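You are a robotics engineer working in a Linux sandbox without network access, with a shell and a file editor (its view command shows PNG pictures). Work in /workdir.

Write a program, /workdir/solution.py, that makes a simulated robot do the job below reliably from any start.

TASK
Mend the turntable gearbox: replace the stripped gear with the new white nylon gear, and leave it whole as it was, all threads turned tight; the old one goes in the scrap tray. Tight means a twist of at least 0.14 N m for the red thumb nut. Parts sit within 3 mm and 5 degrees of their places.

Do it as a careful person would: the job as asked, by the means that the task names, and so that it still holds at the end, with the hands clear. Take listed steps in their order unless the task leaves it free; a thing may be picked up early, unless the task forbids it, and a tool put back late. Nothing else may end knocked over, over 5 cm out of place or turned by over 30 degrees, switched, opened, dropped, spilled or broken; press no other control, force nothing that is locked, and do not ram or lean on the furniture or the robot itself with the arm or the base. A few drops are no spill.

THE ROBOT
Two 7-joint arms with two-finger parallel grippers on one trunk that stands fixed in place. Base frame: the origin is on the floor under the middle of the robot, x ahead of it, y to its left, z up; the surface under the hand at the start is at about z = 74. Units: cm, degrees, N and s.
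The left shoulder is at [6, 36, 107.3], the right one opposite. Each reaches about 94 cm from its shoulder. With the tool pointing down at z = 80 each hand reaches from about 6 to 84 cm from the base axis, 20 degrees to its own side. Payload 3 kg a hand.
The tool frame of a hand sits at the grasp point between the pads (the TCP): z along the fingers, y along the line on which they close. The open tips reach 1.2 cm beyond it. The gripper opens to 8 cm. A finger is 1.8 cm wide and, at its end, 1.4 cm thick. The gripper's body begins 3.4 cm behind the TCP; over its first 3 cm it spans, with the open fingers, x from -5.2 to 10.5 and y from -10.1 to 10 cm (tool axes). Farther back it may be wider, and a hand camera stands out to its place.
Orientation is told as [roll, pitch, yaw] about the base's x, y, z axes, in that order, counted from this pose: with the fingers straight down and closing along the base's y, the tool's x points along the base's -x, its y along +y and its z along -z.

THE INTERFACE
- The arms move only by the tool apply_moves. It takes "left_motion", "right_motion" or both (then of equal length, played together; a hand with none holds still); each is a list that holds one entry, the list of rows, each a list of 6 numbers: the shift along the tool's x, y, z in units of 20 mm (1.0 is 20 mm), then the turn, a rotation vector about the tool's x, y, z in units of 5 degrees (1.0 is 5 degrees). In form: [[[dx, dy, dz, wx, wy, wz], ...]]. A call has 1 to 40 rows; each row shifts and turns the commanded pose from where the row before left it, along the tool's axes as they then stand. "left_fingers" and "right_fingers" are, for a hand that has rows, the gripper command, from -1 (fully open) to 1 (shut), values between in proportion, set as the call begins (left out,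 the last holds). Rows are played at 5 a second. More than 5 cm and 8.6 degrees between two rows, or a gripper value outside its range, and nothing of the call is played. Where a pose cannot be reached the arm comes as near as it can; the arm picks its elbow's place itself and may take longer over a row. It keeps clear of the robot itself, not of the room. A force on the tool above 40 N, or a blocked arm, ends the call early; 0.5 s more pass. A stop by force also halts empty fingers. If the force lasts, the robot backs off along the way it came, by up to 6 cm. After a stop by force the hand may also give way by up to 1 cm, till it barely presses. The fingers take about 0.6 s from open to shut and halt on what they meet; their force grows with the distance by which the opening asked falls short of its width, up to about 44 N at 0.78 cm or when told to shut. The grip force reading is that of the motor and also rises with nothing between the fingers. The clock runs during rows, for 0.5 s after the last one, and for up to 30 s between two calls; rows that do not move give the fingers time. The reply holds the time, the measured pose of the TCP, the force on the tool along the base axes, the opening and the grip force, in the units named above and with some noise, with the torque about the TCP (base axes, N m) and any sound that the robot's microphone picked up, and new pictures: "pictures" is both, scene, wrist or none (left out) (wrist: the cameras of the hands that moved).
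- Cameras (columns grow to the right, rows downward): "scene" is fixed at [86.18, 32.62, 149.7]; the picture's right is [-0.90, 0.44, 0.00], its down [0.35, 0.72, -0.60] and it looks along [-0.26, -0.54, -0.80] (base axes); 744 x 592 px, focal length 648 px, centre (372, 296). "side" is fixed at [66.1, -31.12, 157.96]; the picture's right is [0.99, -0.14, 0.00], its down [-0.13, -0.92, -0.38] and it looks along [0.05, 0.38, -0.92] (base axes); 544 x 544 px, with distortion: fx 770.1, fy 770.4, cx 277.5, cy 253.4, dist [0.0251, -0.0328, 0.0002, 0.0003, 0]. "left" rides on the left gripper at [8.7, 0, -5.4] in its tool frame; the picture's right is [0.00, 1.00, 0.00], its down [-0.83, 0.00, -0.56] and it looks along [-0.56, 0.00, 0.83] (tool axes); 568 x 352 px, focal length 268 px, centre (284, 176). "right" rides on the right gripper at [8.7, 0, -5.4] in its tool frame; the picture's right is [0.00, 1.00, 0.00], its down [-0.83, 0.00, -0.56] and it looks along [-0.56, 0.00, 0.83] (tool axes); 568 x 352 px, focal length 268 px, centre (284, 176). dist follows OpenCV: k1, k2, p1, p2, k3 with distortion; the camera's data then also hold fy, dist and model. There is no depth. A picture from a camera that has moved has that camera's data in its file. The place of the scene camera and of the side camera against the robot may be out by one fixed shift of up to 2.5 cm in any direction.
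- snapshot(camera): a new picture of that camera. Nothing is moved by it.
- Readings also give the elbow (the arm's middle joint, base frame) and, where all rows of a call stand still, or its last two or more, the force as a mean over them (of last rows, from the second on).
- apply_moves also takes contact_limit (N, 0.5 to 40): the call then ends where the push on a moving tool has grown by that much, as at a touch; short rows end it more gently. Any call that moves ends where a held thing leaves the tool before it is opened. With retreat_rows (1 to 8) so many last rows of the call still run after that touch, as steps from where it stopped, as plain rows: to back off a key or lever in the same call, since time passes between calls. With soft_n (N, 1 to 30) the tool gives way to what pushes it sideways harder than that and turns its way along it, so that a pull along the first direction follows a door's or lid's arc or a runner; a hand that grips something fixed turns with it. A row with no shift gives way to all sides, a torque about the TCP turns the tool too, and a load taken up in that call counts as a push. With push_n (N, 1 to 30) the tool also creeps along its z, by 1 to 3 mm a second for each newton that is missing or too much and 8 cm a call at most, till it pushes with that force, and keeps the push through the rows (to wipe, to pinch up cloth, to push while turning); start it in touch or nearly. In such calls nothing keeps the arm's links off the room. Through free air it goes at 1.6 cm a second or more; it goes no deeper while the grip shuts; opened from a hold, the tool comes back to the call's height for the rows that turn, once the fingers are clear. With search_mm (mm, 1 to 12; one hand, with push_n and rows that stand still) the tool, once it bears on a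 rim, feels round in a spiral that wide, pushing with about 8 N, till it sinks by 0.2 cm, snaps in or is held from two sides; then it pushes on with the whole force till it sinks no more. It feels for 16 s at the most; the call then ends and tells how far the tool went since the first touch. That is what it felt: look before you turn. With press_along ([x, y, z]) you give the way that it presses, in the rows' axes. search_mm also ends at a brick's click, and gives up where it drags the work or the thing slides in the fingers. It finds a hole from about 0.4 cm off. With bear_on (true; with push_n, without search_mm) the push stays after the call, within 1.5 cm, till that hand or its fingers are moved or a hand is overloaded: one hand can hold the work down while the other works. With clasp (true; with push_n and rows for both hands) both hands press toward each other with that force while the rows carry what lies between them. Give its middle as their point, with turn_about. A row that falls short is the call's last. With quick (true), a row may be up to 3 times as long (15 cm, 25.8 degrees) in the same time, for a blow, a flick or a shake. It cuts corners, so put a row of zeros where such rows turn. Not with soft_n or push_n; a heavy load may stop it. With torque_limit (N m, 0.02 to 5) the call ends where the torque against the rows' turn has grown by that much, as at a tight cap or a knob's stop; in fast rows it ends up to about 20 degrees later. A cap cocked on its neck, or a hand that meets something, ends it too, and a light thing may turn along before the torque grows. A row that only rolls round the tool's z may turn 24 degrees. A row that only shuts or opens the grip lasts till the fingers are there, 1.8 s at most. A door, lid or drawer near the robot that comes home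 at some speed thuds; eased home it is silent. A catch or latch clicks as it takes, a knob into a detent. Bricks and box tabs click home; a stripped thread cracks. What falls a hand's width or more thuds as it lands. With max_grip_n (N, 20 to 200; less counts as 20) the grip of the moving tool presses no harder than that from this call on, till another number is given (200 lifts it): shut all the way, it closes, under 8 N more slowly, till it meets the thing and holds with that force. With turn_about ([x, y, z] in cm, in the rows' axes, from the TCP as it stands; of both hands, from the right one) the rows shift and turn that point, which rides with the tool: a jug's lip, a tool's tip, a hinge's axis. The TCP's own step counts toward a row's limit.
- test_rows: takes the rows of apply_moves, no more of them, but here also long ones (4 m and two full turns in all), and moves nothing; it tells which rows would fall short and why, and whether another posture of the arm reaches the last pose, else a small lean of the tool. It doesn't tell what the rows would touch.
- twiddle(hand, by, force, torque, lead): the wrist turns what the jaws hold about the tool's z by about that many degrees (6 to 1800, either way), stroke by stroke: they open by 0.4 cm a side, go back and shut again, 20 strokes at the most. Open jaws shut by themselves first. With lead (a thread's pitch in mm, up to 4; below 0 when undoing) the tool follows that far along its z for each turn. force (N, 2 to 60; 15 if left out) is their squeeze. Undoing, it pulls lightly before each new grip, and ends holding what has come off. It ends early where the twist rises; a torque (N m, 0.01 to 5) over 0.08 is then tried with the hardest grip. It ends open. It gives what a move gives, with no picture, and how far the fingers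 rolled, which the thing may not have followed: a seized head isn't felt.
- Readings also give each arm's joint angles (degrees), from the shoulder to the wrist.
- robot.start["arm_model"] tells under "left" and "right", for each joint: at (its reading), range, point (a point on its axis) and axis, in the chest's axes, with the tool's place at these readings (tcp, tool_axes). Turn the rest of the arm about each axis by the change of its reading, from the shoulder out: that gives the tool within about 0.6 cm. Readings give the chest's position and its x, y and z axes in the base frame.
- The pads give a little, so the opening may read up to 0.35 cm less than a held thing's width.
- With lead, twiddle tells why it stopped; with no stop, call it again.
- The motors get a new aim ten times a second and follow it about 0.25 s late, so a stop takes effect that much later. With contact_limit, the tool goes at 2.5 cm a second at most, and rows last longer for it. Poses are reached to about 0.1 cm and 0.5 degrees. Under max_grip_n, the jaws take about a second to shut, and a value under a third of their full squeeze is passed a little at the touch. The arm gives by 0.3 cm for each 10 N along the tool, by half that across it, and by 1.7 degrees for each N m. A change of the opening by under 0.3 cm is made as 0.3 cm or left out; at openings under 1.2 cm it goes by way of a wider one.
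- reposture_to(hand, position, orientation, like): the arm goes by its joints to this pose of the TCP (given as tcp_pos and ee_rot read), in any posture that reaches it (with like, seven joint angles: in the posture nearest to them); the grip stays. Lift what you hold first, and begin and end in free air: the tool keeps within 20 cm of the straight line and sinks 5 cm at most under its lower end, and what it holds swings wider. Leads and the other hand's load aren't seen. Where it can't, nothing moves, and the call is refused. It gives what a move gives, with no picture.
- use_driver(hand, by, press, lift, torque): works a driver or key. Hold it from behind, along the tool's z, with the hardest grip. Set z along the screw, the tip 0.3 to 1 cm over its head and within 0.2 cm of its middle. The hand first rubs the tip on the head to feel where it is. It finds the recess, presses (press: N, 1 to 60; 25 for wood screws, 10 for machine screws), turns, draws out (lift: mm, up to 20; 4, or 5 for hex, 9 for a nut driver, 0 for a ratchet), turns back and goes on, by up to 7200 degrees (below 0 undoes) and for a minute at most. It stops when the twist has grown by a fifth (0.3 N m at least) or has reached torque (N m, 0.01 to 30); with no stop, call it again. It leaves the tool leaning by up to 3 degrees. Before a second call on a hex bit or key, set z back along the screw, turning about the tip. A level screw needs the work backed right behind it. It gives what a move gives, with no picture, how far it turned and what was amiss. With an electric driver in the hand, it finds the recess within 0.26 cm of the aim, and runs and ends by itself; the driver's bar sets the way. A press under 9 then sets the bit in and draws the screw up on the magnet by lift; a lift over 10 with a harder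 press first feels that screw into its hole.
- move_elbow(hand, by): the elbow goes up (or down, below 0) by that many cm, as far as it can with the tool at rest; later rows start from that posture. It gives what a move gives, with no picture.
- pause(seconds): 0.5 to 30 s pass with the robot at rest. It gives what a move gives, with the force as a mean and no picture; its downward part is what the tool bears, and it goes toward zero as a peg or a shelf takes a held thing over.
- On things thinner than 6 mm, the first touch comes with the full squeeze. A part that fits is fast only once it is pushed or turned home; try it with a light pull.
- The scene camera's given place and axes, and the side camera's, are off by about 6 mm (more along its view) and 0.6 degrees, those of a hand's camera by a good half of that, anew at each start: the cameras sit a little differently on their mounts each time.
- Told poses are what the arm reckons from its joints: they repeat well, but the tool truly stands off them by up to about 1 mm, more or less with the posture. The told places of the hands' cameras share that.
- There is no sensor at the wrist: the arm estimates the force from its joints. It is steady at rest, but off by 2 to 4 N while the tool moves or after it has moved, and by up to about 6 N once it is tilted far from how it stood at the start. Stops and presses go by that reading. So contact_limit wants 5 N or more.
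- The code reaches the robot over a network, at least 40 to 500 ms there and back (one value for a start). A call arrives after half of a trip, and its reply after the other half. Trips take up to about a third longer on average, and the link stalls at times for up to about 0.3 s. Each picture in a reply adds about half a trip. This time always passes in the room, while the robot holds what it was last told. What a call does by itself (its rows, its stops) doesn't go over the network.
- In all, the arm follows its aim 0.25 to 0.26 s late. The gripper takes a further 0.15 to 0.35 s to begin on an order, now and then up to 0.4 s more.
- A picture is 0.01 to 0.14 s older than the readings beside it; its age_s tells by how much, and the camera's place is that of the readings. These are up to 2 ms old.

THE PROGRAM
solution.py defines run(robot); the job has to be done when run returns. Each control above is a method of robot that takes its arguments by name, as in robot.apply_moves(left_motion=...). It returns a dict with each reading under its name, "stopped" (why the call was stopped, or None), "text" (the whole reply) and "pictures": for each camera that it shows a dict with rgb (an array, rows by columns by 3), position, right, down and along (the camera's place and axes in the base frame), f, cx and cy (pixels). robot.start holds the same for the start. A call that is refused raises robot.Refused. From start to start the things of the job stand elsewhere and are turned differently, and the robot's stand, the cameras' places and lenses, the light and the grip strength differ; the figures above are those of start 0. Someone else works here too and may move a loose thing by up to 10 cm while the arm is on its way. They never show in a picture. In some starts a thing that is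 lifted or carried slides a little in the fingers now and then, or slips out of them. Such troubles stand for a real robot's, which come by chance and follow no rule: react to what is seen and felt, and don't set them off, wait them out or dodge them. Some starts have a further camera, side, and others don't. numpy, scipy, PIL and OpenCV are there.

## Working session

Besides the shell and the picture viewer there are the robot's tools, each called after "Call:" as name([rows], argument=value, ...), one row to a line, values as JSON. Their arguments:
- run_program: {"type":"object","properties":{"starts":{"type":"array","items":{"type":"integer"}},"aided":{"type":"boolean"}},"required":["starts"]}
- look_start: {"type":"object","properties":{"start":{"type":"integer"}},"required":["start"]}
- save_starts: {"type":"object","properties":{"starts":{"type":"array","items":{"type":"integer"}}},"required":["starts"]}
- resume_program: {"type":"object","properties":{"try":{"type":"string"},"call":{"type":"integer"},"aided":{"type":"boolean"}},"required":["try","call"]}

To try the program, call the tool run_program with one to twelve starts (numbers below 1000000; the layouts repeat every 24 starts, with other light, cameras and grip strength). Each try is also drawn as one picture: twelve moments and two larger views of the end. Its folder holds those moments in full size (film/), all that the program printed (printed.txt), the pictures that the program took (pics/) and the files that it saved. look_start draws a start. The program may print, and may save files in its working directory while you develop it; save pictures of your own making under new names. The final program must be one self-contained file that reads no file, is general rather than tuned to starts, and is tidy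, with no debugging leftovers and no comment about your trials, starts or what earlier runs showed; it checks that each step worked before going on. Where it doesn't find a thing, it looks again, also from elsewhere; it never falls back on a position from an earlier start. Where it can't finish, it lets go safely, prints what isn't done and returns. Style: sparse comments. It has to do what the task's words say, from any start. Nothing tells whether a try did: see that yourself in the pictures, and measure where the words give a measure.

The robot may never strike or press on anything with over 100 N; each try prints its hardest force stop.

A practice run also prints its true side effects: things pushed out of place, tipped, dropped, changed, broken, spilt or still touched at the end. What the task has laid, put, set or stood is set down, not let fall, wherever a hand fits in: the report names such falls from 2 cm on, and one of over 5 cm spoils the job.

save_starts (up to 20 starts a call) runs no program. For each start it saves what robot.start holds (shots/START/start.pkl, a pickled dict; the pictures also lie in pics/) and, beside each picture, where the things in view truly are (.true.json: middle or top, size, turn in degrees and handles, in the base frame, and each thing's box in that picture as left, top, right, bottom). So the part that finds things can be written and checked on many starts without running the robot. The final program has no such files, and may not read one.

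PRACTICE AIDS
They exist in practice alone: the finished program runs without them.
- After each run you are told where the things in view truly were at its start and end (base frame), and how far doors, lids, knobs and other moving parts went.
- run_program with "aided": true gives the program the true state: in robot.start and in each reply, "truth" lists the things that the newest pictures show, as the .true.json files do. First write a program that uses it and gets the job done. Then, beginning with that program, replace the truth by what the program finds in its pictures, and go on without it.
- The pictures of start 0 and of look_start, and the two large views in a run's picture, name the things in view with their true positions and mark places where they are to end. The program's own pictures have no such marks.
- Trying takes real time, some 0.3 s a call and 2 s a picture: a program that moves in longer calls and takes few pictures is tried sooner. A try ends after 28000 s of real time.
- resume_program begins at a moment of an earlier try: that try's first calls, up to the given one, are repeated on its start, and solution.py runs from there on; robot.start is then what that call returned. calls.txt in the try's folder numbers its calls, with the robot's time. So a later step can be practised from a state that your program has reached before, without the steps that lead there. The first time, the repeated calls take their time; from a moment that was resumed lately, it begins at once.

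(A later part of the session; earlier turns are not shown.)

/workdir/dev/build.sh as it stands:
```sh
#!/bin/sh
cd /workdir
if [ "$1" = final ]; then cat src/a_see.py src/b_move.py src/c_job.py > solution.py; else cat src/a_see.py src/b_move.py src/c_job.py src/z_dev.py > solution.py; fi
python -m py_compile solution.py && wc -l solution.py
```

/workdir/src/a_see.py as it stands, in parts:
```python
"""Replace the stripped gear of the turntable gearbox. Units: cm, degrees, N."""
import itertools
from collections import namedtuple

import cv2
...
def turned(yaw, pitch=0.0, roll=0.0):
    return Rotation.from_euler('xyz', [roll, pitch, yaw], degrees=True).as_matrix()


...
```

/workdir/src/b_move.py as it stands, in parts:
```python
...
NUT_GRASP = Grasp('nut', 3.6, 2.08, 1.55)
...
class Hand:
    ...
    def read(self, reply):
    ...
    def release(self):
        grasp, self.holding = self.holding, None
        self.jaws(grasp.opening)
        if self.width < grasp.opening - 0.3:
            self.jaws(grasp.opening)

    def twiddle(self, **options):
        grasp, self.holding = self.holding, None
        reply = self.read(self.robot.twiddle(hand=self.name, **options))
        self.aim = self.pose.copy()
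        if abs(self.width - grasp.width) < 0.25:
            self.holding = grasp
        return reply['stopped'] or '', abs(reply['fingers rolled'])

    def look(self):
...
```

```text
  File "solution.py", line 1038, in g
    r = f(self, *a, **k)
  File "solution.py", line 771, in prepare
    self.survey()
    ~~~~~~~~~~~^^
  File "solution.py", line 1038, in g
    r = f(self, *a, **k)
  File "solution.py", line 575, in survey
    self.views.append(hand.look())
                      ~~~~~~~~~^^
  File "solution.py", line 452, in look
    reply = self.robot.snapshot(camera=self.name)
  File "solution.py", line 1012, in call
    if 'centre' in x and rep[h + '_grip_width'] < 4.6 and rep[h + '_grasp_force'] > 8 and x['name'] in ('red thumb nut', 'white nylon gear', 'stripped gear', 'gearbox cover'):
                         ~~~^^^^^^^^^^^^^^^^^^^
KeyError: 'left_grip_width'

sim 6 real 5 calls 4 pics 1

start 8: the program ran to its end; ended at 5 s after 4 calls; force stops 0; side effects: none; picture: runs/021_start8/film.png
truly, at the start (base frame, cm): gearbox case middle [74.8, 2.1, 77.4], turned -8.0 degrees; brass gear middle [71.5, 0.7, 78.4], turned -8.0 degrees; white nylon gear middle [76.2, 16.4, 75.0], turned -16.0 degrees; black gear middle [78.2, -0.3, 78.4], turned -8.0 degrees; gearbox cover middle [74.5, 0.3, 79.8], turned -8.0 degrees; red thumb nut middle [67.4, 1.3, 80.9], turned -8.0 degrees; red thumb nut middle [81.6, -0.8, 80.9], turned -8.0 degrees; stripped gear middle [74.8, 0.2, 78.4], turned -8.0 degrees; scrap tray top [69.2, -14.0, 74.4], turned -122.0 degrees; scrap tray middle [69.2, -14.0, 75.4], turned -122.0 degrees; blue t-shirt middle [74.5, 33.4, 76.6], its own corners (two of the hem, then the upper outer ends) [[65.7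, 38.1, 74.2], [77.3, 26.3, 74.2], [79.2, 28.5, 75.6], [72.3, 40.8, 74.1]], the middle of its top edge [85.2, 27.0, 74.8], 20% lying open; orange t-shirt middle [76.5, -31.5, 76.6], its own corners (two of the hem, then the upper outer ends) [[77.9, -21.6, 74.2], [70.8, -36.6, 74.2], [73.5, -37.6, 75.6], [82.7, -26.9, 74.1]], the middle of its top edge [74.1, -43.8, 74.8], 20% lying open
truly, at the end (base frame, cm): gearbox case middle [74.8, 2.1, 77.4], turned -8.0 degrees; brass gear middle [71.5, 0.7, 78.4], turned -8.0 degrees; white nylon gear middle [76.2, 16.4, 75.0], turned -16.0 degrees; black gear middle [78.2, -0.3, 78.4], turned -8.0 degrees; gearbox cover middle [74.5, 0.3, 79.8], turned -8.0 degrees; red thumb nut middle [67.4, 1.3, 80.9], turned -8.0 degrees; red thumb nut middle [81.6, -0.8, 80.9], turned -8.0 degrees; stripped gear middle [74.8, 0.2, 78.4], turned -8.0 degrees; scrap tray top [69.2, -14.0, 74.4], turned -122.0 degrees; blue t-shirt middle [74.5, 33.4, 76.6], its own corners (two of the hem, then the upper outer ends) [[65.7, 38.1, 74.2], [77.3, 26.3, 74.2], [79.2, 28.5, 75.6], [72.3, 40.8, 74.1]], the middle of its top edge [85.2, 27.0, 74.8], 20% lying open; orange t-shirt middle [76.5, -31.5, 76.6], its own corners (two of the hem, then the upper outer ends) [[77.9, -21.6, 74.2], [70.8, -36.6, 74.2], [73.5, -37.6, 75.6], [82.7, -26.9, 74.1]], the middle of its top edge [74.1, -43.8, 74.8], 20% lying open; scrap tray middle [69.2, -14.0, 75.4], turned -122.0 degrees; folded teal t-shirt middle [73.4, 58.1, 77.1], turned -89.0 degrees; folded teal t-shirt middle [73.7, 57.3, 75.0], turned -91.0 degrees; rack jaw middle [88.5, 12.5, 76.5], turned 165.0 degrees
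Traceback (most recent call last):
  File "solution.py", line 1068, in run
    _run(_Proxy(robot))
    ~~~~^^^^^^^^^^^^^^^
  File "solution.py", line 973, in run
    step()
    ~~~~^^
  File "solution.py", line 1038, in g
    r = f(self, *a, **k)
  File "solution.py", line 771, in prepare
    self.survey()
    ~~~~~~~~~~~^^
  File "solution.py", line 1038, in g
    r = f(self, *a, **k)
  File "solution.py", line 575, in survey
    self.views.append(hand.look())
                      ~~~~~~~~~^^
  File "solution.py", line 452, in look
    reply = self.robot.snapshot(camera=self.name)
  File "solution.py", line 1012, in call
    if 'centre' in x and rep[h + '_grip_width'] < 4.6 and rep[h + '_grasp_force'] > 8 and x['name'] in ('red thumb nut', 'white nylon gear', 'stripped gear', 'gearbox cover'):
                         ~~~^^^^^^^^^^^^^^^^^^^
KeyError: 'left_grip_width'

sim 5 real 5 calls 4 pics 1

start 9: the program ran to its end; ended at 6 s after 4 calls; force stops 0; side effects: none; picture: runs/021_start9/film.png
truly, at the start (base frame, cm): gearbox case middle [64.3, -3.7, 77.4], turned 21.0 degrees; brass gear middle [62.1, -6.5, 78.4], turned 21.0 degrees; white nylon gear middle [77.8, 13.9, 75.0], turned 25.0 degrees; black gear middle [68.4, -4.1, 78.4], turned 21.0 degrees; gearbox cover middle [64.9, -5.4, 79.8], turned 21.0 degrees; red thumb nut middle [58.2, -8.0, 80.9], turned 21.0 degrees; red thumb nut middle [71.6, -2.8, 80.9], turned 21.0 degrees; stripped gear middle [65.2, -5.3, 78.4], turned 21.0 degrees; scrap tray top [69.0, -22.2, 74.4], turned -96.0 degrees; blue t-shirt middle [74.5, 28.4, 76.6], its own corners (two of the hem, then the upper outer ends) [[65.7, 33.1, 74.2], [77.3, 21.3, 74.2], [79.2, 23.5, 75.6], [72.3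, 35.8, 74.1]], the middle of its top edge [85.2, 22.0, 74.8], 20% lying open; rack jaw middle [88.5, 7.5, 76.5], turned 165.0 degrees; scrap tray middle [69.0, -22.2, 75.4], turned -96.0 degrees; orange t-shirt middle [76.5, -36.5, 76.6], its own corners (two of the hem, then the upper outer ends) [[77.9, -26.6, 74.2], [70.8, -41.6, 74.2], [73.5, -42.6, 75.6], [82.7, -31.9, 74.1]], the middle of its top edge [74.1, -48.8, 74.8], 20% lying open; folded teal t-shirt middle [73.4, 53.1, 77.1], turned -89.0 degrees; folded teal t-shirt middle [73.7, 52.3, 75.0], turned -91.0 degrees
truly, at the end (base frame, cm): gearbox case middle [64.3, -3.7, 77.4], turned 21.0 degrees; brass gear middle [62.1, -6.5, 78.4], turned 21.0 degrees; white nylon gear middle [77.8, 13.9, 75.0], turned 25.0 degrees; black gear middle [68.4, -4.1, 78.4], turned 21.0 degrees; gearbox cover middle [64.9, -5.4, 79.8], turned 21.0 degrees; red thumb nut middle [58.2, -8.0, 80.9], turned 21.0 degrees; red thumb nut middle [71.6, -2.8, 80.9], turned 21.0 degrees; stripped gear middle [65.2, -5.3, 78.4], turned 21.0 degrees; scrap tray top [69.0, -22.2, 74.4], turned -96.0 degrees; blue t-shirt middle [74.5, 28.4, 76.6], its own corners (two of the hem, then the upper outer ends) [[65.7, 33.1, 74.2], [77.3, 21.3, 74.2], [79.2, 23.5, 75.6], [72.3, 35.8, 74.1]], the middle of its top edge [85.2, 22.0, 74.8], 20% lying open; scrap tray middle [69.0, -22.2, 75.4], turned -96.0 degrees; folded teal t-shirt middle [73.4, 53.1, 77.1], turned -89.0 degrees; orange t-shirt middle [76.5, -36.5, 76.6], its own corners (two of the hem, then the upper outer ends) [[77.9, -26.6, 74.2], [70.8, -41.6, 74.2], [73.5, -42.6, 75.6], [82.7, -31.9, 74.1]], the middle of its top edge [74.1, -48.8, 74.8], 20% lying open;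 folded teal t-shirt middle [73.7, 52.3, 75.0], turned -91.0 degrees; rack jaw middle [88.5, 7.5, 76.5], turned 165.0 degrees
Traceback (most recent call last):
  File "solution.py", line 1068, in run
    _run(_Proxy(robot))
    ~~~~^^^^^^^^^^^^^^^
  File "solution.py", line 973, in run
    step()
    ~~~~^^
  File "solution.py", line 1038, in g
    r = f(self, *a, **k)
  File "solution.py", line 771, in prepare
    self.survey()
    ~~~~~~~~~~~^^
  File "solution.py", line 1038, in g
    r = f(self, *a, **k)
  File "solution.py", line 575, in survey
    self.views.append(hand.look())
                      ~~~~~~~~~^^
  File "solution.py", line 452, in look
    reply = self.robot.snapshot(camera=self.name)
  File "solution.py", line 1012, in call
    if 'centre' in x and rep[h + '_grip_width'] < 4.6 and rep[h + '_grasp_force'] > 8 and x['name'] in ('red thumb nut', 'white nylon gear', 'stripped gear', 'gearbox cover'):
                         ~~~^^^^^^^^^^^^^^^^^^^
KeyError: 'left_grip_width'

sim 6 real 5 calls 4 pics 1

start 10: the program ran to its end; ended at 5 s after 4 calls; force stops 0; side effects: none; picture: runs/021_start10/film.png
truly, at the start (base frame, cm): gearbox case middle [74.3, -4.9, 77.4], turned 0.0 degrees; brass gear middle [71.3, -6.7, 78.4], turned 0.0 degrees; white nylon gear middle [81.1, 8.6, 75.0], turned 1.0 degrees; black gear middle [78.0, -6.7, 78.4], turned 0.0 degrees; gearbox cover middle [74.3, -6.7, 79.8], turned 0.0 degrees; red thumb nut middle [67.1, -6.7, 80.9], turned 0.0 degrees; red thumb nut middle [81.5, -6.7, 80.9], turned 0.0 degrees; stripped gear middle [74.6, -6.7, 78.4], turned 0.0 degrees; scrap tray top [75.3, -18.1, 74.4], turned -96.0 degrees; blue t-shirt middle [79.5, 28.4, 76.6], its own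 corners (two of the hem, then the upper outer ends) [[70.7, 33.1, 74.2], [82.3, 21.3, 74.2], [84.2, 23.5, 75.6], [77.3, 35.8, 74.1]], the middle of its top edge [90.2, 22.0, 74.8], 20% lying open; rack jaw middle [93.5, 7.5, 76.5], turned 165.0 degrees; scrap tray middle [75.3, -18.1, 75.4], turned -96.0 degrees
truly, at the end (base frame, cm): gearbox case middle [74.3, -4.9, 77.4], turned 0.0 degrees; brass gear middle [71.3, -6.7, 78.4], turned 0.0 degrees; white nylon gear middle [81.1, 8.6, 75.0], turned 1.0 degrees; black gear middle [78.0, -6.7, 78.4], turned 0.0 degrees; gearbox cover middle [74.3, -6.7, 79.8], turned 0.0 degrees; red thumb nut middle [67.1, -6.7, 80.9], turned 0.0 degrees; red thumb nut middle [81.5, -6.7, 80.9], turned 0.0 degrees; stripped gear middle [74.6, -6.7, 78.4], turned 0.0 degrees; scrap tray top [75.3, -18.1, 74.4], turned -96.0 degrees; blue t-shirt middle [79.5, 28.4, 76.6], its own corners (two of the hem, then the upper outer ends) [[70.7, 33.1, 74.2], [82.3, 21.3, 74.2], [84.2, 23.5, 75.6], [77.3, 35.8, 74.1]], the middle of its top edge [90.2, 22.0, 74.8], 20% lying open; folded teal t-shirt middle [78.4, 53.1, 77.1], turned -89.0 degrees; folded teal t-shirt middle [78.7, 52.3, 75.0], turned -91.0 degrees; scrap tray middle [75.3, -18.1, 75.4], turned -96.0 degrees; orange t-shirt middle [81.5, -36.5, 76.6], its own corners (two of the hem, then the upper outer ends) [[82.9, -26.6, 74.2], [75.8, -41.6, 74.2], [78.5, -42.6, 75.6], [87.7, -31.9, 74.1]], the middle of its top edge [79.1, -48.8, 74.8], 20% lying open
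Traceback (most recent call last):
  File "solution.py", line 1068, in run
    _run(_Proxy(robot))
    ~~~~^^^^^^^^^^^^^^^
  File "solution.py", line 973, in run
    step()
    ~~~~^^
  File "solution.py", line 1038, in g
    r = f(self, *a, **k)
  File "solution.py", line 771, in prepare
    self.survey()
    ~~~~~~~~~~~^^
  File "solution.py", line 1038, in g
    r = f(self, *a, **k)
  File "solution.py", line 575, in survey
    self.views.append(hand.look())
                      ~~~~~~~~~^^
  File "solution.py", line 452, in look
    reply = self.robot.snapshot(camera=self.name)
  File "solution.py", line 1012, in call
    if 'centre' in x and rep[h + '_grip_width'] < 4.6 and rep[h + '_grasp_force'] > 8 and x['name'] in ('red thumb nut', 'white nylon gear', 'stripped gear', 'gearbox cover'):
                         ~~~^^^^^^^^^^^^^^^^^^^
KeyError: 'left_grip_width'

sim 5 real 6 calls 4 pics 1

start 11: the program ran to its end; ended at 5 s after 4 calls; force stops 0; side effects: none; picture: runs/021_start11/film.png
truly, at the start (base frame, cm): gearbox case middle [72.6, -8.9, 77.4], turned 34.0 degrees; brass gear middle [71.1, -12.1, 78.4], turned 34.0 degrees; white nylon gear middle [79.4, 5.0, 75.0], turned -14.0 degrees; black gear middle [76.7, -8.3, 78.4], turned 34.0 degrees; gearbox cover middle [73.6, -10.4, 79.8], turned 34.0 degrees; red thumb nut middle [67.6, -14.4, 80.9], turned 34.0 degrees; red thumb nut middle [79.6, -6.4, 80.9], turned 34.0 degrees; stripped gear middle [73.9, -10.2, 78.4], turned 34.0 degrees; scrap tray top [74.1, -28.5, 74.4], turned -88.0 degrees; scrap tray middle [74.1, -28.5, 75.4], turned -88.0 degrees; orange t-shirt middle [81.5, -41.5, 76.6], its own corners (two of the hem, then the upper outer ends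) [[82.9, -31.6, 74.2], [75.8, -46.6, 74.2], [78.5, -47.6, 75.6], [87.7, -36.9, 74.1]], the middle of its top edge [79.1, -53.8, 74.8], 20% lying open; blue t-shirt middle [79.5, 23.4, 76.6], its own corners (two of the hem, then the upper outer ends) [[70.7, 28.1, 74.2], [82.3, 16.3, 74.2], [84.2, 18.5, 75.6], [77.3, 30.8, 74.1]], the middle of its top edge [90.2, 17.0, 74.8], 20% lying open; folded teal t-shirt middle [78.4, 48.1, 77.1], turned -89.0 degrees; folded teal t-shirt middle [78.7, 47.3, 75.0], turned -91.0 degrees
truly, at the end (base frame, cm): gearbox case middle [72.6, -8.9, 77.4], turned 34.0 degrees; brass gear middle [71.1, -12.1, 78.4], turned 34.0 degrees; white nylon gear middle [79.4, 5.0, 75.0], turned -14.0 degrees; black gear middle [76.7, -8.3, 78.4], turned 34.0 degrees; gearbox cover middle [73.6, -10.4, 79.8], turned 34.0 degrees; red thumb nut middle [67.6, -14.4, 80.9], turned 34.0 degrees; red thumb nut middle [79.6, -6.4, 80.9], turned 34.0 degrees; stripped gear middle [73.9, -10.2, 78.4], turned 34.0 degrees; scrap tray top [74.1, -28.5, 74.4], turned -88.0 degrees; blue t-shirt middle [79.5, 23.4, 76.6], its own corners (two of the hem, then the upper outer ends) [[70.7, 28.1, 74.2], [82.3, 16.3, 74.2], [84.2, 18.5, 75.6], [77.3, 30.8, 74.1]], the middle of its top edge [90.2, 17.0, 74.8], 20% lying open; folded teal t-shirt middle [78.4, 48.1, 77.1], turned -89.0 degrees; scrap tray middle [74.1, -28.5, 75.4], turned -88.0 degrees; folded teal t-shirt middle [78.7, 47.3, 75.0], turned -91.0 degrees; orange t-shirt middle [81.5, -41.5, 76.6], its own corners (two of the hem, then the upper outer ends) [[82.9, -31.6, 74.2], [75.8, -46.6, 74.2], [78.5, -47.6, 75.6], [87.7, -36.9, 74.1]], the middle of its top edge [79.1, -53.8, 74.8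], 20% lying open
Traceback (most recent call last):
  File "solution.py", line 1068, in run
    _run(_Proxy(robot))
    ~~~~^^^^^^^^^^^^^^^
  File "solution.py", line 973, in run
    step()
    ~~~~^^
  File "solution.py", line 1038, in g
    r = f(self, *a, **k)
  File "solution.py", line 771, in prepare
    self.survey()
    ~~~~~~~~~~~^^
  File "solution.py", line 1038, in g
    r = f(self, *a, **k)
  File "solution.py", line 575, in survey
    self.views.append(hand.look())
                      ~~~~~~~~~^^
  File "solution.py", line 452, in look
    reply = self.robot.snapshot(camera=self.name)
  File "solution.py", line 1012, in call
    if 'centre' in x and rep[h + '_grip_width'] < 4.6 and rep[h + '_grasp_force'] > 8 and x['name'] in ('red thumb nut', 'white nylon gear', 'stripped gear', 'gearbox cover'):
                         ~~~^^^^^^^^^^^^^^^^^^^
KeyError: 'left_grip_width'

sim 5 real 4 calls 4 pics 1

start 12: the program ran to its end; ended at 7 s after 4 calls; force stops 0; side effects: none; picture: runs/021_start12/film.png
truly, at the start (base frame, cm): gearbox case middle [76.1, 5.8, 77.4], turned 18.0 degrees; brass gear middle [73.8, 3.1, 78.4], turned 18.0 degrees; white nylon gear middle [73.8, 19.2, 75.0], turned -24.0 degrees; black gear middle [80.1, 5.2, 78.4], turned 18.0 degrees; gearbox cover middle [76.6, 4.1, 79.8], turned 18.0 degrees; red thumb nut middle [69.8, 1.8, 80.9], turned 18.0 degrees; red thumb nut middle [83.5, 6.3, 80.9], turned 18.0 degrees; stripped gear middle [76.9, 4.2, 78.4], turned 18.0 degrees; scrap tray top [74.3, -9.6, 74.4], turned -95.0 degrees; orange t-shirt middle [76.5, -26.5, 76.6], its own corners (two of the hem, then the upper outer ends) [[77.9, -16.6, 74.2], [70.8, -31.6, 74.2], [73.5,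 -32.6, 75.6], [82.7, -21.9, 74.1]], the middle of its top edge [74.1, -38.8, 74.8], 20% lying open; scrap tray middle [74.3, -9.6, 75.4], turned -95.0 degrees; blue t-shirt middle [74.5, 38.4, 76.6], its own corners (two of the hem, then the upper outer ends) [[65.7, 43.1, 74.2], [77.3, 31.3, 74.2], [79.2, 33.5, 75.6], [72.3, 45.8, 74.1]], the middle of its top edge [85.2, 32.0, 74.8], 20% lying open; rack jaw middle [88.5, 17.5, 76.5], turned 165.0 degrees
truly, at the end (base frame, cm): gearbox case middle [76.1, 5.8, 77.4], turned 18.0 degrees; brass gear middle [73.8, 3.1, 78.4], turned 18.0 degrees; white nylon gear middle [73.8, 19.2, 75.0], turned -24.0 degrees; black gear middle [80.1, 5.2, 78.4], turned 18.0 degrees; gearbox cover middle [76.6, 4.1, 79.8], turned 18.0 degrees; red thumb nut middle [69.8, 1.8, 80.9], turned 18.0 degrees; red thumb nut middle [83.5, 6.3, 80.9], turned 18.0 degrees; stripped gear middle [76.9, 4.2, 78.4], turned 18.0 degrees; scrap tray top [74.3, -9.6, 74.4], turned -95.0 degrees; blue t-shirt middle [74.5, 38.4, 76.6], its own corners (two of the hem, then the upper outer ends) [[65.7, 43.1, 74.2], [77.3, 31.3, 74.2], [79.2, 33.5, 75.6], [72.3, 45.8, 74.1]], the middle of its top edge [85.2, 32.0, 74.8], 20% lying open; orange t-shirt middle [76.5, -26.5, 76.6], its own corners (two of the hem, then the upper outer ends) [[77.9, -16.6, 74.2], [70.8, -31.6, 74.2], [73.5, -32.6, 75.6], [82.7, -21.9, 74.1]], the middle of its top edge [74.1, -38.8, 74.8], 20% lying open; rack jaw middle [88.5, 17.5, 76.5], turned 165.0 degrees; folded teal t-shirt middle [73.4, 63.1, 77.1], turned -89.0 degrees; folded teal t-shirt middle [73.7, 62.3, 75.0], turned -91.0 degrees; scrap tray middle [74.3, -9.6, 75.4], turned -95.0 degrees
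Traceback (most recent call last):
  File "solution.py", line 1068, in run
    _run(_Proxy(robot))
    ~~~~^^^^^^^^^^^^^^^
  File "solution.py", line 973, in run
    step()
    ~~~~^^
  File "solution.py", line 1038, in g
    r = f(self, *a, **k)
  File "solution.py", line 771, in prepare
    self.survey()
    ~~~~~~~~~~~^^
  File "solution.py", line 1038, in g
    r = f(self, *a, **k)
  File "solution.py", line 575, in survey
    self.views.append(hand.look())
                      ~~~~~~~~~^^
  File "solution.py", line 452, in look
    reply = self.robot.snapshot(camera=self.name)
  File "solution.py", line 1012, in call
    if 'centre' in x and rep[h + '_grip_width'] < 4.6 and rep[h + '_grasp_force'] > 8 and x['name'] in ('red thumb nut', 'white nylon gear', 'stripped gear', 'gearbox cover'):
                         ~~~^^^^^^^^^^^^^^^^^^^
KeyError: 'left_grip_width'

sim 6 real 5 calls 4 pics 1
```

```bash
cd /workdir; cat > src/z_dev.py <<'E'


# ================= development hooks (not part of the final program) =================
import pickle as _pk, functools as _ft, traceback as _tb, time as _time, sys as _sys
np.set_printoptions(precision=2, suppress=True, linewidth=220)
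_log = open('log.txt', 'w')
_S = {'n': 0, 'depth': 0, 't': 0.0, 'truth': {}, 'pic': 0, 'last': None, 'said': 0, 'job': None}
def _say(*a):
    print('  ' * _S['depth'] + ' '.join(str(x) for x in a), file=_log, flush=True)
def _note(k, kw, rep):
    h = kw.get('hand') or kw.get('camera') or ('left' if 'left_motion' in kw else 'right')
    if k == 'snapshot':
        _S['pic'] += 1; last = _S['last']; job = _S['job']
        eye = getattr(job, h).eye if h in ('left', 'right') else None
        _pk.dump((rep['pictures'][h], last.get(h + '_tcp_pos'), last.get(h + '_ee_rot'), rep.get('truth'), last.get(h + '_grip_width'), eye and (eye.tint, eye.mount)), open('p%03d.pkl' % _S['pic'], 'wb'))
        ch, by, held = [], {}, ''
        for x in rep.get('truth') or []:
            if 'centre' in x and 'shirt' not in x['name']:
                by.setdefault(x['name'], []).append((*x['centre'], x['yaw'], x['tilt']))
                if eye and last[h + '_grasp_force'] > 8 and x['name'] in ('red thumb nut', 'white nylon gear', 'stripped gear', 'gearbox cover'):
                    ro, pi, ya = last[h + '_ee_rot']
                    d = (np.array(x['centre']) - last[h + '_tcp_pos']) @ turned(ya, pi, ro)
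                    if np.linalg.norm(d) < 2.5: held = ' HELD %s %s tilt %s' % (x['name'].split()[-2], d, x['tilt'])
        for n, v in by.items():
            for x in v:
                if x not in _S['truth'].get(n, []) and n not in ('brass gear', 'black gear'):
                    ch.append('%s%s' % (n.split()[-1] if 'gear' != n.split()[-1] else n.split()[0], x))
            _S['truth'][n] = (v + [x for x in _S['truth'].get(n, []) if x not in v])[:2 if 'nut' in n else 1]
        _say('#%d PIC %d %s%s' % (_S['n'], _S['pic'], h, held), ' '.join(ch))
        return
    if k == 'test_rows': return
    _S['last'] = rep
    ex = [l for l in rep['text'].split('\n') if not l.startswith(('left', 'right', 'chest', 'time', 'stops so far'))]
    if k != 'pause' or ex:
        o = {a: b for a, b in kw.items() if not a.endswith('motion') and a != 'hand' and np.isscalar(b)}
        _say('#%d %.0f %s %s' % (_S['n'], _S['t'], h[0], '' if k == 'apply_moves' else k), rep[h + '_tcp_pos'], rep[h + '_ee_rot'], 'F', rep[h + '_force'], 'w', rep[h + '_grip_width'], rep[h + '_grasp_force'],
             ' '.join('%s=%.2f' % (a.split('_')[-1] if 'fingers' in a else a, b) for a, b in o.items()), ' | '.join(ex).replace('the force on the tool changed by as much as was asked; the commanded pose is now the measured', 'contact')[:230])
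class _Proxy:
    def __init__(s, robot):
        s.r = robot; s.start = robot.start; s.Refused = robot.Refused; _S['last'] = robot.start
    def __getattr__(s, k):
        f = getattr(s.r, k)
        def call(**kw):
            rep = f(**kw); _S['n'] += 1; _S['t'] = rep.get('time_s', _S['t'])
            try: _note(k, kw, rep)
            except Exception as e: _say('LOGERR', repr(e))
            return rep
        return call
def _short(x):
    if isinstance(x, Hand): return x.name
    if hasattr(x, 'name'): return x.name
    if isinstance(x, View): return 'view'
    if isinstance(x, (list, tuple)): return '[..]' if len(x) > 3 else '[' + ','.join(_short(y) for y in x) + ']'
    if isinstance(x, np.ndarray) and x.size > 8: return 'arr'
    if isinstance(x, float): return '%.2f' % x
    return str(x)[:80]
def _trace(cls, name):
    f = getattr(cls, name)
    @_ft.wraps(f)
    def g(self, *a, **k):
        _S['job'] = self
        _say('>', name, *[_short(x) for x in a]); _S['depth'] += 1
        try:
            r = f(self, *a, **k)
        except Trouble as t:
            _S['depth'] -= 1
            if not getattr(t, 'said', 0):
                t.said = 1; _say('TROUBLE', name, t); _S['said'] += 1
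                if _S['said'] <= 4: print('T#%d %s: %s' % (_S['n'], name, str(t)[:70]))
            raise
        except BaseException:
            _S['depth'] -= 1; raise
        _S['depth'] -= 1
        extra = ''
        if name in ('locate', 'calibrate', 'map_table'): extra = 'case %s' % self.case[[0, 1, 3]]
        if name == 'calibrate': extra += ' mounts %s %s' % (self.left.eye.mount, self.right.eye.mount)
        if name == 'map_table': extra += ' tray %s loose %s' % (self.tray[[0, 1, 3]], {p.name: v for p, v in self.loose.items()})
        if r is not None or extra: _say('<', name, _short(r) if r is not None else '', extra)
        return r
    setattr(cls, name, g)
for _n, _f in list(vars(Job).items()):
    if callable(_f) and _n not in ('__init__', 'use', 'nearest', 'case_shapes', 'fields', 'workable', 'approach', 'holder', 'steps'):
        _trace(Job, _n)
_fit = fit
def fit(views, shapes, pose, slack, reaches=(8, 4, 2, 2), calibrate=False):
    r = _fit(views, shapes, pose, slack, reaches, calibrate)
    if _sys._getframe(1).f_code.co_name in ('calibrate', 'locate') or _sys._getframe(2).f_code.co_name == 'locate':
        _say('fit', r[0], '%.2f' % r[1])
    return r
_run = run
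def run(robot):
    t0 = _time.time()
    try:
        _run(_Proxy(robot))
    except Exception:
        print('CRASH', _tb.format_exc()[-160:]); _say(_tb.format_exc())
    _say('END sim %.0f real %.0f calls %d pics %d troubles %d' % (_S['t'], _time.time() - t0, _S['n'], _S['pic'], _S['said']))
E
python - <<'E'
p='src/b_move.py'; s=open(p).read()
s=s.replace("""        return reply['stopped'] or '', abs(reply['fingers rolled'])
""","""        rolled = re.search(r'fingers rolled: -?([\\d.]+)', reply['text'])
        return reply['stopped'] or '', float(rolled[1]) if rolled else 0.0
""")
open(p,'w').write(s)
p='src/a_see.py'; s=open(p).read()
s=s.replace("import itertools\n","import itertools\nimport re\n")
open(p,'w').write(s)
E
dev/build.sh; python -m pyflakes solution.py 2>&1 | head
```

```text
1076 solution.py
python3.13: No module named pyflakes
```

Call:
run_program(starts=[3], aided=true)

```text
start 3: the program ran to its end; ended at 253 s after 65 calls; force stops 0; side effects: none; picture: runs/022_start3/film.png
truly, at the start (base frame, cm): gearbox case middle [62.1, 3.8, 77.4], turned 58.0 degrees; brass gear middle [62.1, 0.3, 78.4], turned 58.0 degrees; white nylon gear middle [77.9, 7.6, 75.0], turned 14.0 degrees; black gear middle [65.6, 6.0, 78.4], turned 58.0 degrees; gearbox cover middle [63.7, 2.8, 79.8], turned 58.0 degrees; red thumb nut middle [59.9, -3.3, 80.9], turned 58.0 degrees; red thumb nut middle [67.5, 9.0, 80.9], turned 58.0 degrees; stripped gear middle [63.8, 3.1, 78.4], turned 58.0 degrees; scrap tray top [71.8, -16.4, 74.4], turned -21.0 degrees; orange t-shirt middle [76.5, -36.5, 76.6], its own corners (two of the hem, then the upper outer ends) [[77.9, -26.6, 74.2], [70.8, -41.6, 74.2], [73.5, -42.6, 75.6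], [82.7, -31.9, 74.1]], the middle of its top edge [74.1, -48.8, 74.8], 20% lying open; scrap tray middle [71.8, -16.4, 75.4], turned -21.0 degrees; blue t-shirt middle [74.5, 28.4, 76.6], its own corners (two of the hem, then the upper outer ends) [[65.7, 33.1, 74.2], [77.3, 21.3, 74.2], [79.2, 23.5, 75.6], [72.3, 35.8, 74.1]], the middle of its top edge [85.2, 22.0, 74.8], 20% lying open
truly, at the end (base frame, cm): gearbox case middle [62.1, 3.8, 77.4], turned 58.0 degrees; brass gear middle [62.0, 0.3, 78.4], turned 58.0 degrees; white nylon gear middle [77.9, 7.6, 75.0], turned 14.0 degrees; black gear middle [65.5, 6.0, 78.4], turned 58.0 degrees; gearbox cover middle [63.6, 2.8, 79.8], turned 58.0 degrees; red thumb nut middle [59.8, -3.3, 81.4], turned 60.0 degrees; red thumb nut middle [67.4, 8.9, 80.9], turned 58.0 degrees; stripped gear middle [63.7, 3.1, 78.4], turned 58.0 degrees; scrap tray top [71.8, -16.4, 74.4], turned -21.0 degrees; scrap tray middle [71.8, -16.4, 75.4], turned -21.0 degrees; rack jaw middle [88.5, 7.5, 76.5], turned 165.0 degrees; blue t-shirt middle [74.5, 28.4, 76.6], its own corners (two of the hem, then the upper outer ends) [[65.7, 33.1, 74.2], [77.3, 21.3, 74.2], [79.2, 23.5, 75.6], [72.3, 35.8, 74.1]], the middle of its top edge [85.2, 22.0, 74.8], 20% lying open; orange t-shirt middle [76.5, -36.5, 76.6], its own corners (two of the hem, then the upper outer ends) [[77.9, -26.6, 74.2], [70.8, -41.6, 74.2], [73.5, -42.6, 75.6], [82.7, -31.9, 74.1]], the middle of its top edge [74.1, -48.8, 74.8], 20% lying open
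CRASH ine 447, in twiddle
    if abs(self.width - grasp.width) < 0.25:
                        ^^^^^^^^^^^
AttributeError: 'NoneType' object has no attribute 'width'
```

```bash
cd /workdir; python - <<'E'
p='src/b_move.py'; s=open(p).read()
s=s.replace("""        grasp, self.holding = self.holding, None
        reply = self.read(self.robot.twiddle""","""        grasp, self.holding = NUT_GRASP, None
        reply = self.read(self.robot.twiddle""")
open(p,'w').write(s)
E
dev/build.sh; sed -n '/> take_nut_off/,$p' runs/022_start3/log.txt | cut -c1-200 | head -30
```

```text
1076 solution.py
> take_nut_off -7.20
  > locate right
    #53 95 r  [63.51, 2.76, 85.98] [-0.1, 0.0, 147.7] F [-1.6, -0.1, -0.9] w 8.0 0.1  
    #55 PIC 17 right 
    #56 99 r  [63.53, 2.77, 85.93] [-0.2, -0.1, 57.9] F [-1.3, -0.9, 0.5] w 8.0 0.2  
    #58 PIC 18 right 
    fit [63.6   2.78 74.   58.22  0.    0.  ] 0.77
    fit [63.6   2.78 74.   58.21  0.    0.  ] 0.77
  < locate [view,view] case [63.6   2.78 58.22]
  #59 103 r  [59.74, -3.4, 85.47] [0.1, 0.1, 76.3] F [-0.7, 0.7, -0.4] w 3.65 0.0 fingers=0.10 
  #60 106 r  [59.78, -3.38, 81.91] [0.1, 0.2, 76.3] F [0.1, -1.2, 1.4] w 3.65 0.1 contact_limit=10.00 
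  #61 107 r  [59.8, -3.36, 81.65] [0.1, 0.1, 76.3] F [-0.2, -1.7, 0.9] w 3.65 0.1  
  #62 109 r  [59.86, -3.4, 81.65] [0.1, 0.1, 76.2] F [2.7, -2.5, 0.9] w 2.06 36.5 max_grip_n=40.00 fingers=1.00 
  #63 112 r  [59.92, -3.39, 81.66] [0.2, 0.2, 121.1] F [6.4, 0.2, 0.6] w 2.06 36.1  
  #64 177 r twiddle [59.84, -3.28, 81.98] [0.4, 0.3, -108.7] F [-0.6, -0.8, -0.2] w 3.28 0.0 by=-1800.00 force=25.00 lead=-1.00 fingers rolled: -850.0 | strokes: 6
  #65 253 r twiddle [59.83, -3.28, 82.25] [-0.4, 0.4, -108.8] F [-1.4, -0.4, 0.3] w 3.28 0.0 by=-1800.00 force=25.00 lead=-1.00 fingers rolled: -900.0 | strokes: 6
Traceback (most recent call last):
  File "solution.py", line 1073, in run
    _run(_Proxy(robot))
    ~~~~^^^^^^^^^^^^^^^
  File "solution.py", line 975, in run
    step()
    ~~~~^^
  File "solution.py", line 967, in <lambda>
    steps += [('take the %s off' % NUTS[stud].name, lambda stud=stud: job.take_nut_off(stud)) for stud in STUDS]
                                                                      ~~~~~~~~~~~~~~~~^^^^^^
  File "solution.py", line 1043, in g
    r = f(self, *a, **k)
  File "solution.py", line 825, in take_nut_off
    if 'come off' in hand.twiddle(by=-1800, force=25, lead=-PITCH)[0] and hand.holding:
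```

Call:
run_program(starts=[3], aided=true)

```text
start 3: the program ran to its end; ended at 1331 s after 346 calls; force stops 0; side effects: none; picture: runs/023_start3/film.png
truly, at the start (base frame, cm): gearbox case middle [62.1, 3.8, 77.4], turned 58.0 degrees; brass gear middle [62.1, 0.3, 78.4], turned 58.0 degrees; white nylon gear middle [77.9, 7.6, 75.0], turned 14.0 degrees; black gear middle [65.6, 6.0, 78.4], turned 58.0 degrees; gearbox cover middle [63.7, 2.8, 79.8], turned 58.0 degrees; red thumb nut middle [59.9, -3.3, 80.9], turned 58.0 degrees; red thumb nut middle [67.5, 9.0, 80.9], turned 58.0 degrees; stripped gear middle [63.8, 3.1, 78.4], turned 58.0 degrees; scrap tray top [71.8, -16.4, 74.4], turned -21.0 degrees; orange t-shirt middle [76.5, -36.5, 76.6], its own corners (two of the hem, then the upper outer ends) [[77.9, -26.6, 74.2], [70.8, -41.6, 74.2], [73.5, -42.6, 75.6], [82.7, -31.9, 74.1]], the middle of its top edge [74.1, -48.8, 74.8], 20% lying open; scrap tray middle [71.8, -16.4, 75.4], turned -21.0 degrees; blue t-shirt middle [74.5, 28.4, 76.6], its own corners (two of the hem, then the upper outer ends) [[65.7, 33.1, 74.2], [77.3, 21.3, 74.2], [79.2, 23.5, 75.6], [72.3, 35.8, 74.1]], the middle of its top edge [85.2, 22.0, 74.8], 20% lying open
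truly, at the end (base frame, cm): gearbox case middle [61.8, 3.9, 77.4], turned 59.0 degrees; brass gear middle [61.8, 0.4, 78.4], turned 59.0 degrees; white nylon gear middle [63.5, 3.2, 78.4], turned -90.0 degrees; black gear middle [65.3, 6.1, 78.4], turned 59.0 degrees; gearbox cover middle [63.4, 2.9, 79.8], turned 59.0 degrees; red thumb nut middle [59.6, -3.2, 80.9], turned -19.0 degrees; red thumb nut middle [67.1, 9.1, 80.9], turned 151.0 degrees; stripped gear middle [72.0, -16.3, 75.4], turned -28.0 degrees; scrap tray top [71.8, -16.4, 74.4], turned -21.0 degrees; blue t-shirt middle [74.5, 28.4, 76.6], its own corners (two of the hem, then the upper outer ends) [[65.7, 33.1, 74.2], [77.3, 21.3, 74.2], [79.2, 23.5, 75.6], [72.3, 35.8, 74.1]], the middle of its top edge [85.2, 22.0, 74.8], 20% lying open; orange t-shirt middle [76.5, -36.5, 76.6], its own corners (two of the hem, then the upper outer ends) [[77.9, -26.6, 74.2], [70.8, -41.6, 74.2], [73.5, -42.6, 75.6], [82.7, -31.9, 74.1]], the middle of its top edge [74.1, -48.8, 74.8], 20% lying open; scrap tray middle [71.8, -16.4, 75.4], turned -21.0 degrees
```

```bash
cd /workdir; grep -E "twiddle|HELD|END|TROUBLE|search" runs/023_start3/log.txt | sed 's/F \[[^]]*\]//; s/by=.*lead=-\?1.00//' | cut -c1-200
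```

```text
  #66 180 r twiddle [59.82, -3.37, 82.0] [0.4, -0.2, -108.6]  w 3.28 0.1  fingers rolled: -850.0 | strokes: 6
  #67 255 r twiddle [59.79, -3.37, 82.25] [0.6, 0.6, -108.5]  w 3.28 0.1  fingers rolled: -900.0 | strokes: 6
  #68 286 r twiddle [59.8, -3.26, 82.86] [0.6, 0.6, -108.2]  w 2.09 23.2  fingers rolled: -360.0 | strokes: 3 | stopped: it has come off its thread and is still held
      #74 PIC 19 right HELD thumb [ 0.05  0.01 -1.02] tilt 2 cover(63.6, 2.8, 79.8, 58.0, 0) nut(59.9, -12.3, 75.5, -122.0, 2) nut(67.4, 8.9, 80.9, 58.0, 0)
  #99 413 l twiddle [67.39, 9.04, 82.03] [0.2, 0.1, 106.8]  w 3.28 0.0  fingers rolled: -850.0 | strokes: 6
  #100 487 l twiddle [67.3, 9.01, 82.47] [-0.2, 0.7, 97.6]  w 3.36 0.0  fingers rolled: -890.0 | strokes: 6
  #101 533 l twiddle [67.29, 9.13, 83.21] [-0.1, 0.7, 98.1]  w 2.06 23.7  fingers rolled: -540.0 | strokes: 4 | stopped: it has come off its thread and is still held
      #107 PIC 23 left HELD thumb [ 0.04 -0.03 -1.41] tilt 1 case(62.0, 3.9, 77.4, 58.0, 0) cover(63.5, 2.9, 79.8, 59.0, 0) nut(58.3, 18.1, 75.1, 113.0, 1) stripped(63.7, 3.2, 78.4, 58.0, 0)
      #137 PIC 27 right HELD nylon [ 0.27  0.01 -1.34] tilt 0 white(75.0, -3.2, 75.3, -21.0, 0)
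    #164 PIC 30 left HELD gearbox [ 0.86 -0.02 -0.34] tilt 1 cover(64.2, 2.5, 85.6, 148.0, 1)
    #167 PIC 31 left HELD gearbox [ 0.88  0.04 -0.42] tilt 0 cover(63.0, 2.2, 85.5, 58.0, 0)
  #185 PIC 34 right HELD stripped [ 0.03  0.08 -1.55] tilt 1 stripped(71.9, -16.3, 86.0, 17.0, 1)
    #189 PIC 35 right HELD stripped [-0.    0.02 -1.55] tilt 0 stripped(71.9, -16.4, 76.0, -28.0, 0)
  #212 PIC 38 right HELD nylon [-0.06  0.01 -1.14] tilt 0 white(75.1, -3.2, 75.0, -22.0, 0)
    #216 PIC 39 right HELD nylon [-0.04 -0.01 -1.13] tilt 0 white(63.5, 2.9, 84.9, 3.0, 0)
    #219 PIC 40 right HELD nylon [-0.02  0.04 -1.07] tilt 0 white(63.4, 2.9, 84.9, -87.0, 0)
    #235 PIC 41 left HELD gearbox [ 0.84  0.   -0.42] tilt 1 white(63.6, 3.2, 78.4, -91.0, 0) cover(64.1, 2.4, 85.5, 149.0, 1)
    #238 PIC 42 left HELD gearbox [ 0.91 -0.   -0.34] tilt 1 cover(62.9, 2.0, 85.6, 58.0, 1)
      #268 PIC 45 right HELD thumb [ 0.21 -0.03 -0.72] tilt 0 nut(63.3, 3.1, 85.3, -42.0, 0)
      #271 PIC 46 right HELD thumb [ 0.13  0.07 -0.8 ] tilt 0 nut(63.5, 3.1, 85.3, -132.0, 0)
  #286 969 r twiddle [59.75, -3.34, 82.21] [0.0, 0.6, -104.5]  w 3.25 0.1  fingers rolled: 1080.0 | strokes: 7
  #287 1039 r twiddle [59.7, -3.43, 81.96] [0.8, -0.6, -25.1]  w 3.25 0.1  fingers rolled: 852.0 | strokes: 7 | stopped: the twist at the wrist rose to the torque asked for
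  #288 1051 r twiddle [59.66, -3.46, 81.96] [0.0, -0.4, -30.6]  w 3.28 0.0  fingers rolled: 1.0 | strokes: 2 | stopped: the twist at the wrist rose to the torque asked for
      #314 PIC 50 left HELD thumb [ 0.09 -0.   -0.83] tilt 0 nut(63.6, 2.8, 85.3, 93.0, 0)
      #317 PIC 51 left HELD thumb [ 0.16 -0.01 -0.76] tilt 0 nut(63.4, 2.7, 85.3, 3.0, 0)
  #332 1202 l twiddle [67.26, 8.96, 82.01] [-0.1, -0.5, 120.2]  w 3.28 0.0  fingers rolled: 1070.0 | strokes: 7
  #333 1274 l twiddle [67.17, 9.11, 81.63] [-0.6, -0.1, -171.4]  w 3.28 0.2  fingers rolled: 865.0 | strokes: 7 | stopped: the twist at the wrist rose to the torque asked for
  #334 1298 l twiddle [67.13, 9.07, 81.67] [0.0, 1.0, -70.9]  w 3.28 0.0  fingers rolled: 71.0 | strokes: 3 | stopped: the twist at the wrist rose to the torque asked for
  #335 1312 l twiddle [67.13, 9.03, 81.67] [0.0, 1.1, -76.4]  w 3.28 0.1  fingers rolled: 2.0 | strokes: 2 | stopped: the twist at the wrist rose to the torque asked for
END sim 1331 real 2241 calls 346 pics 52 troubles 0
```

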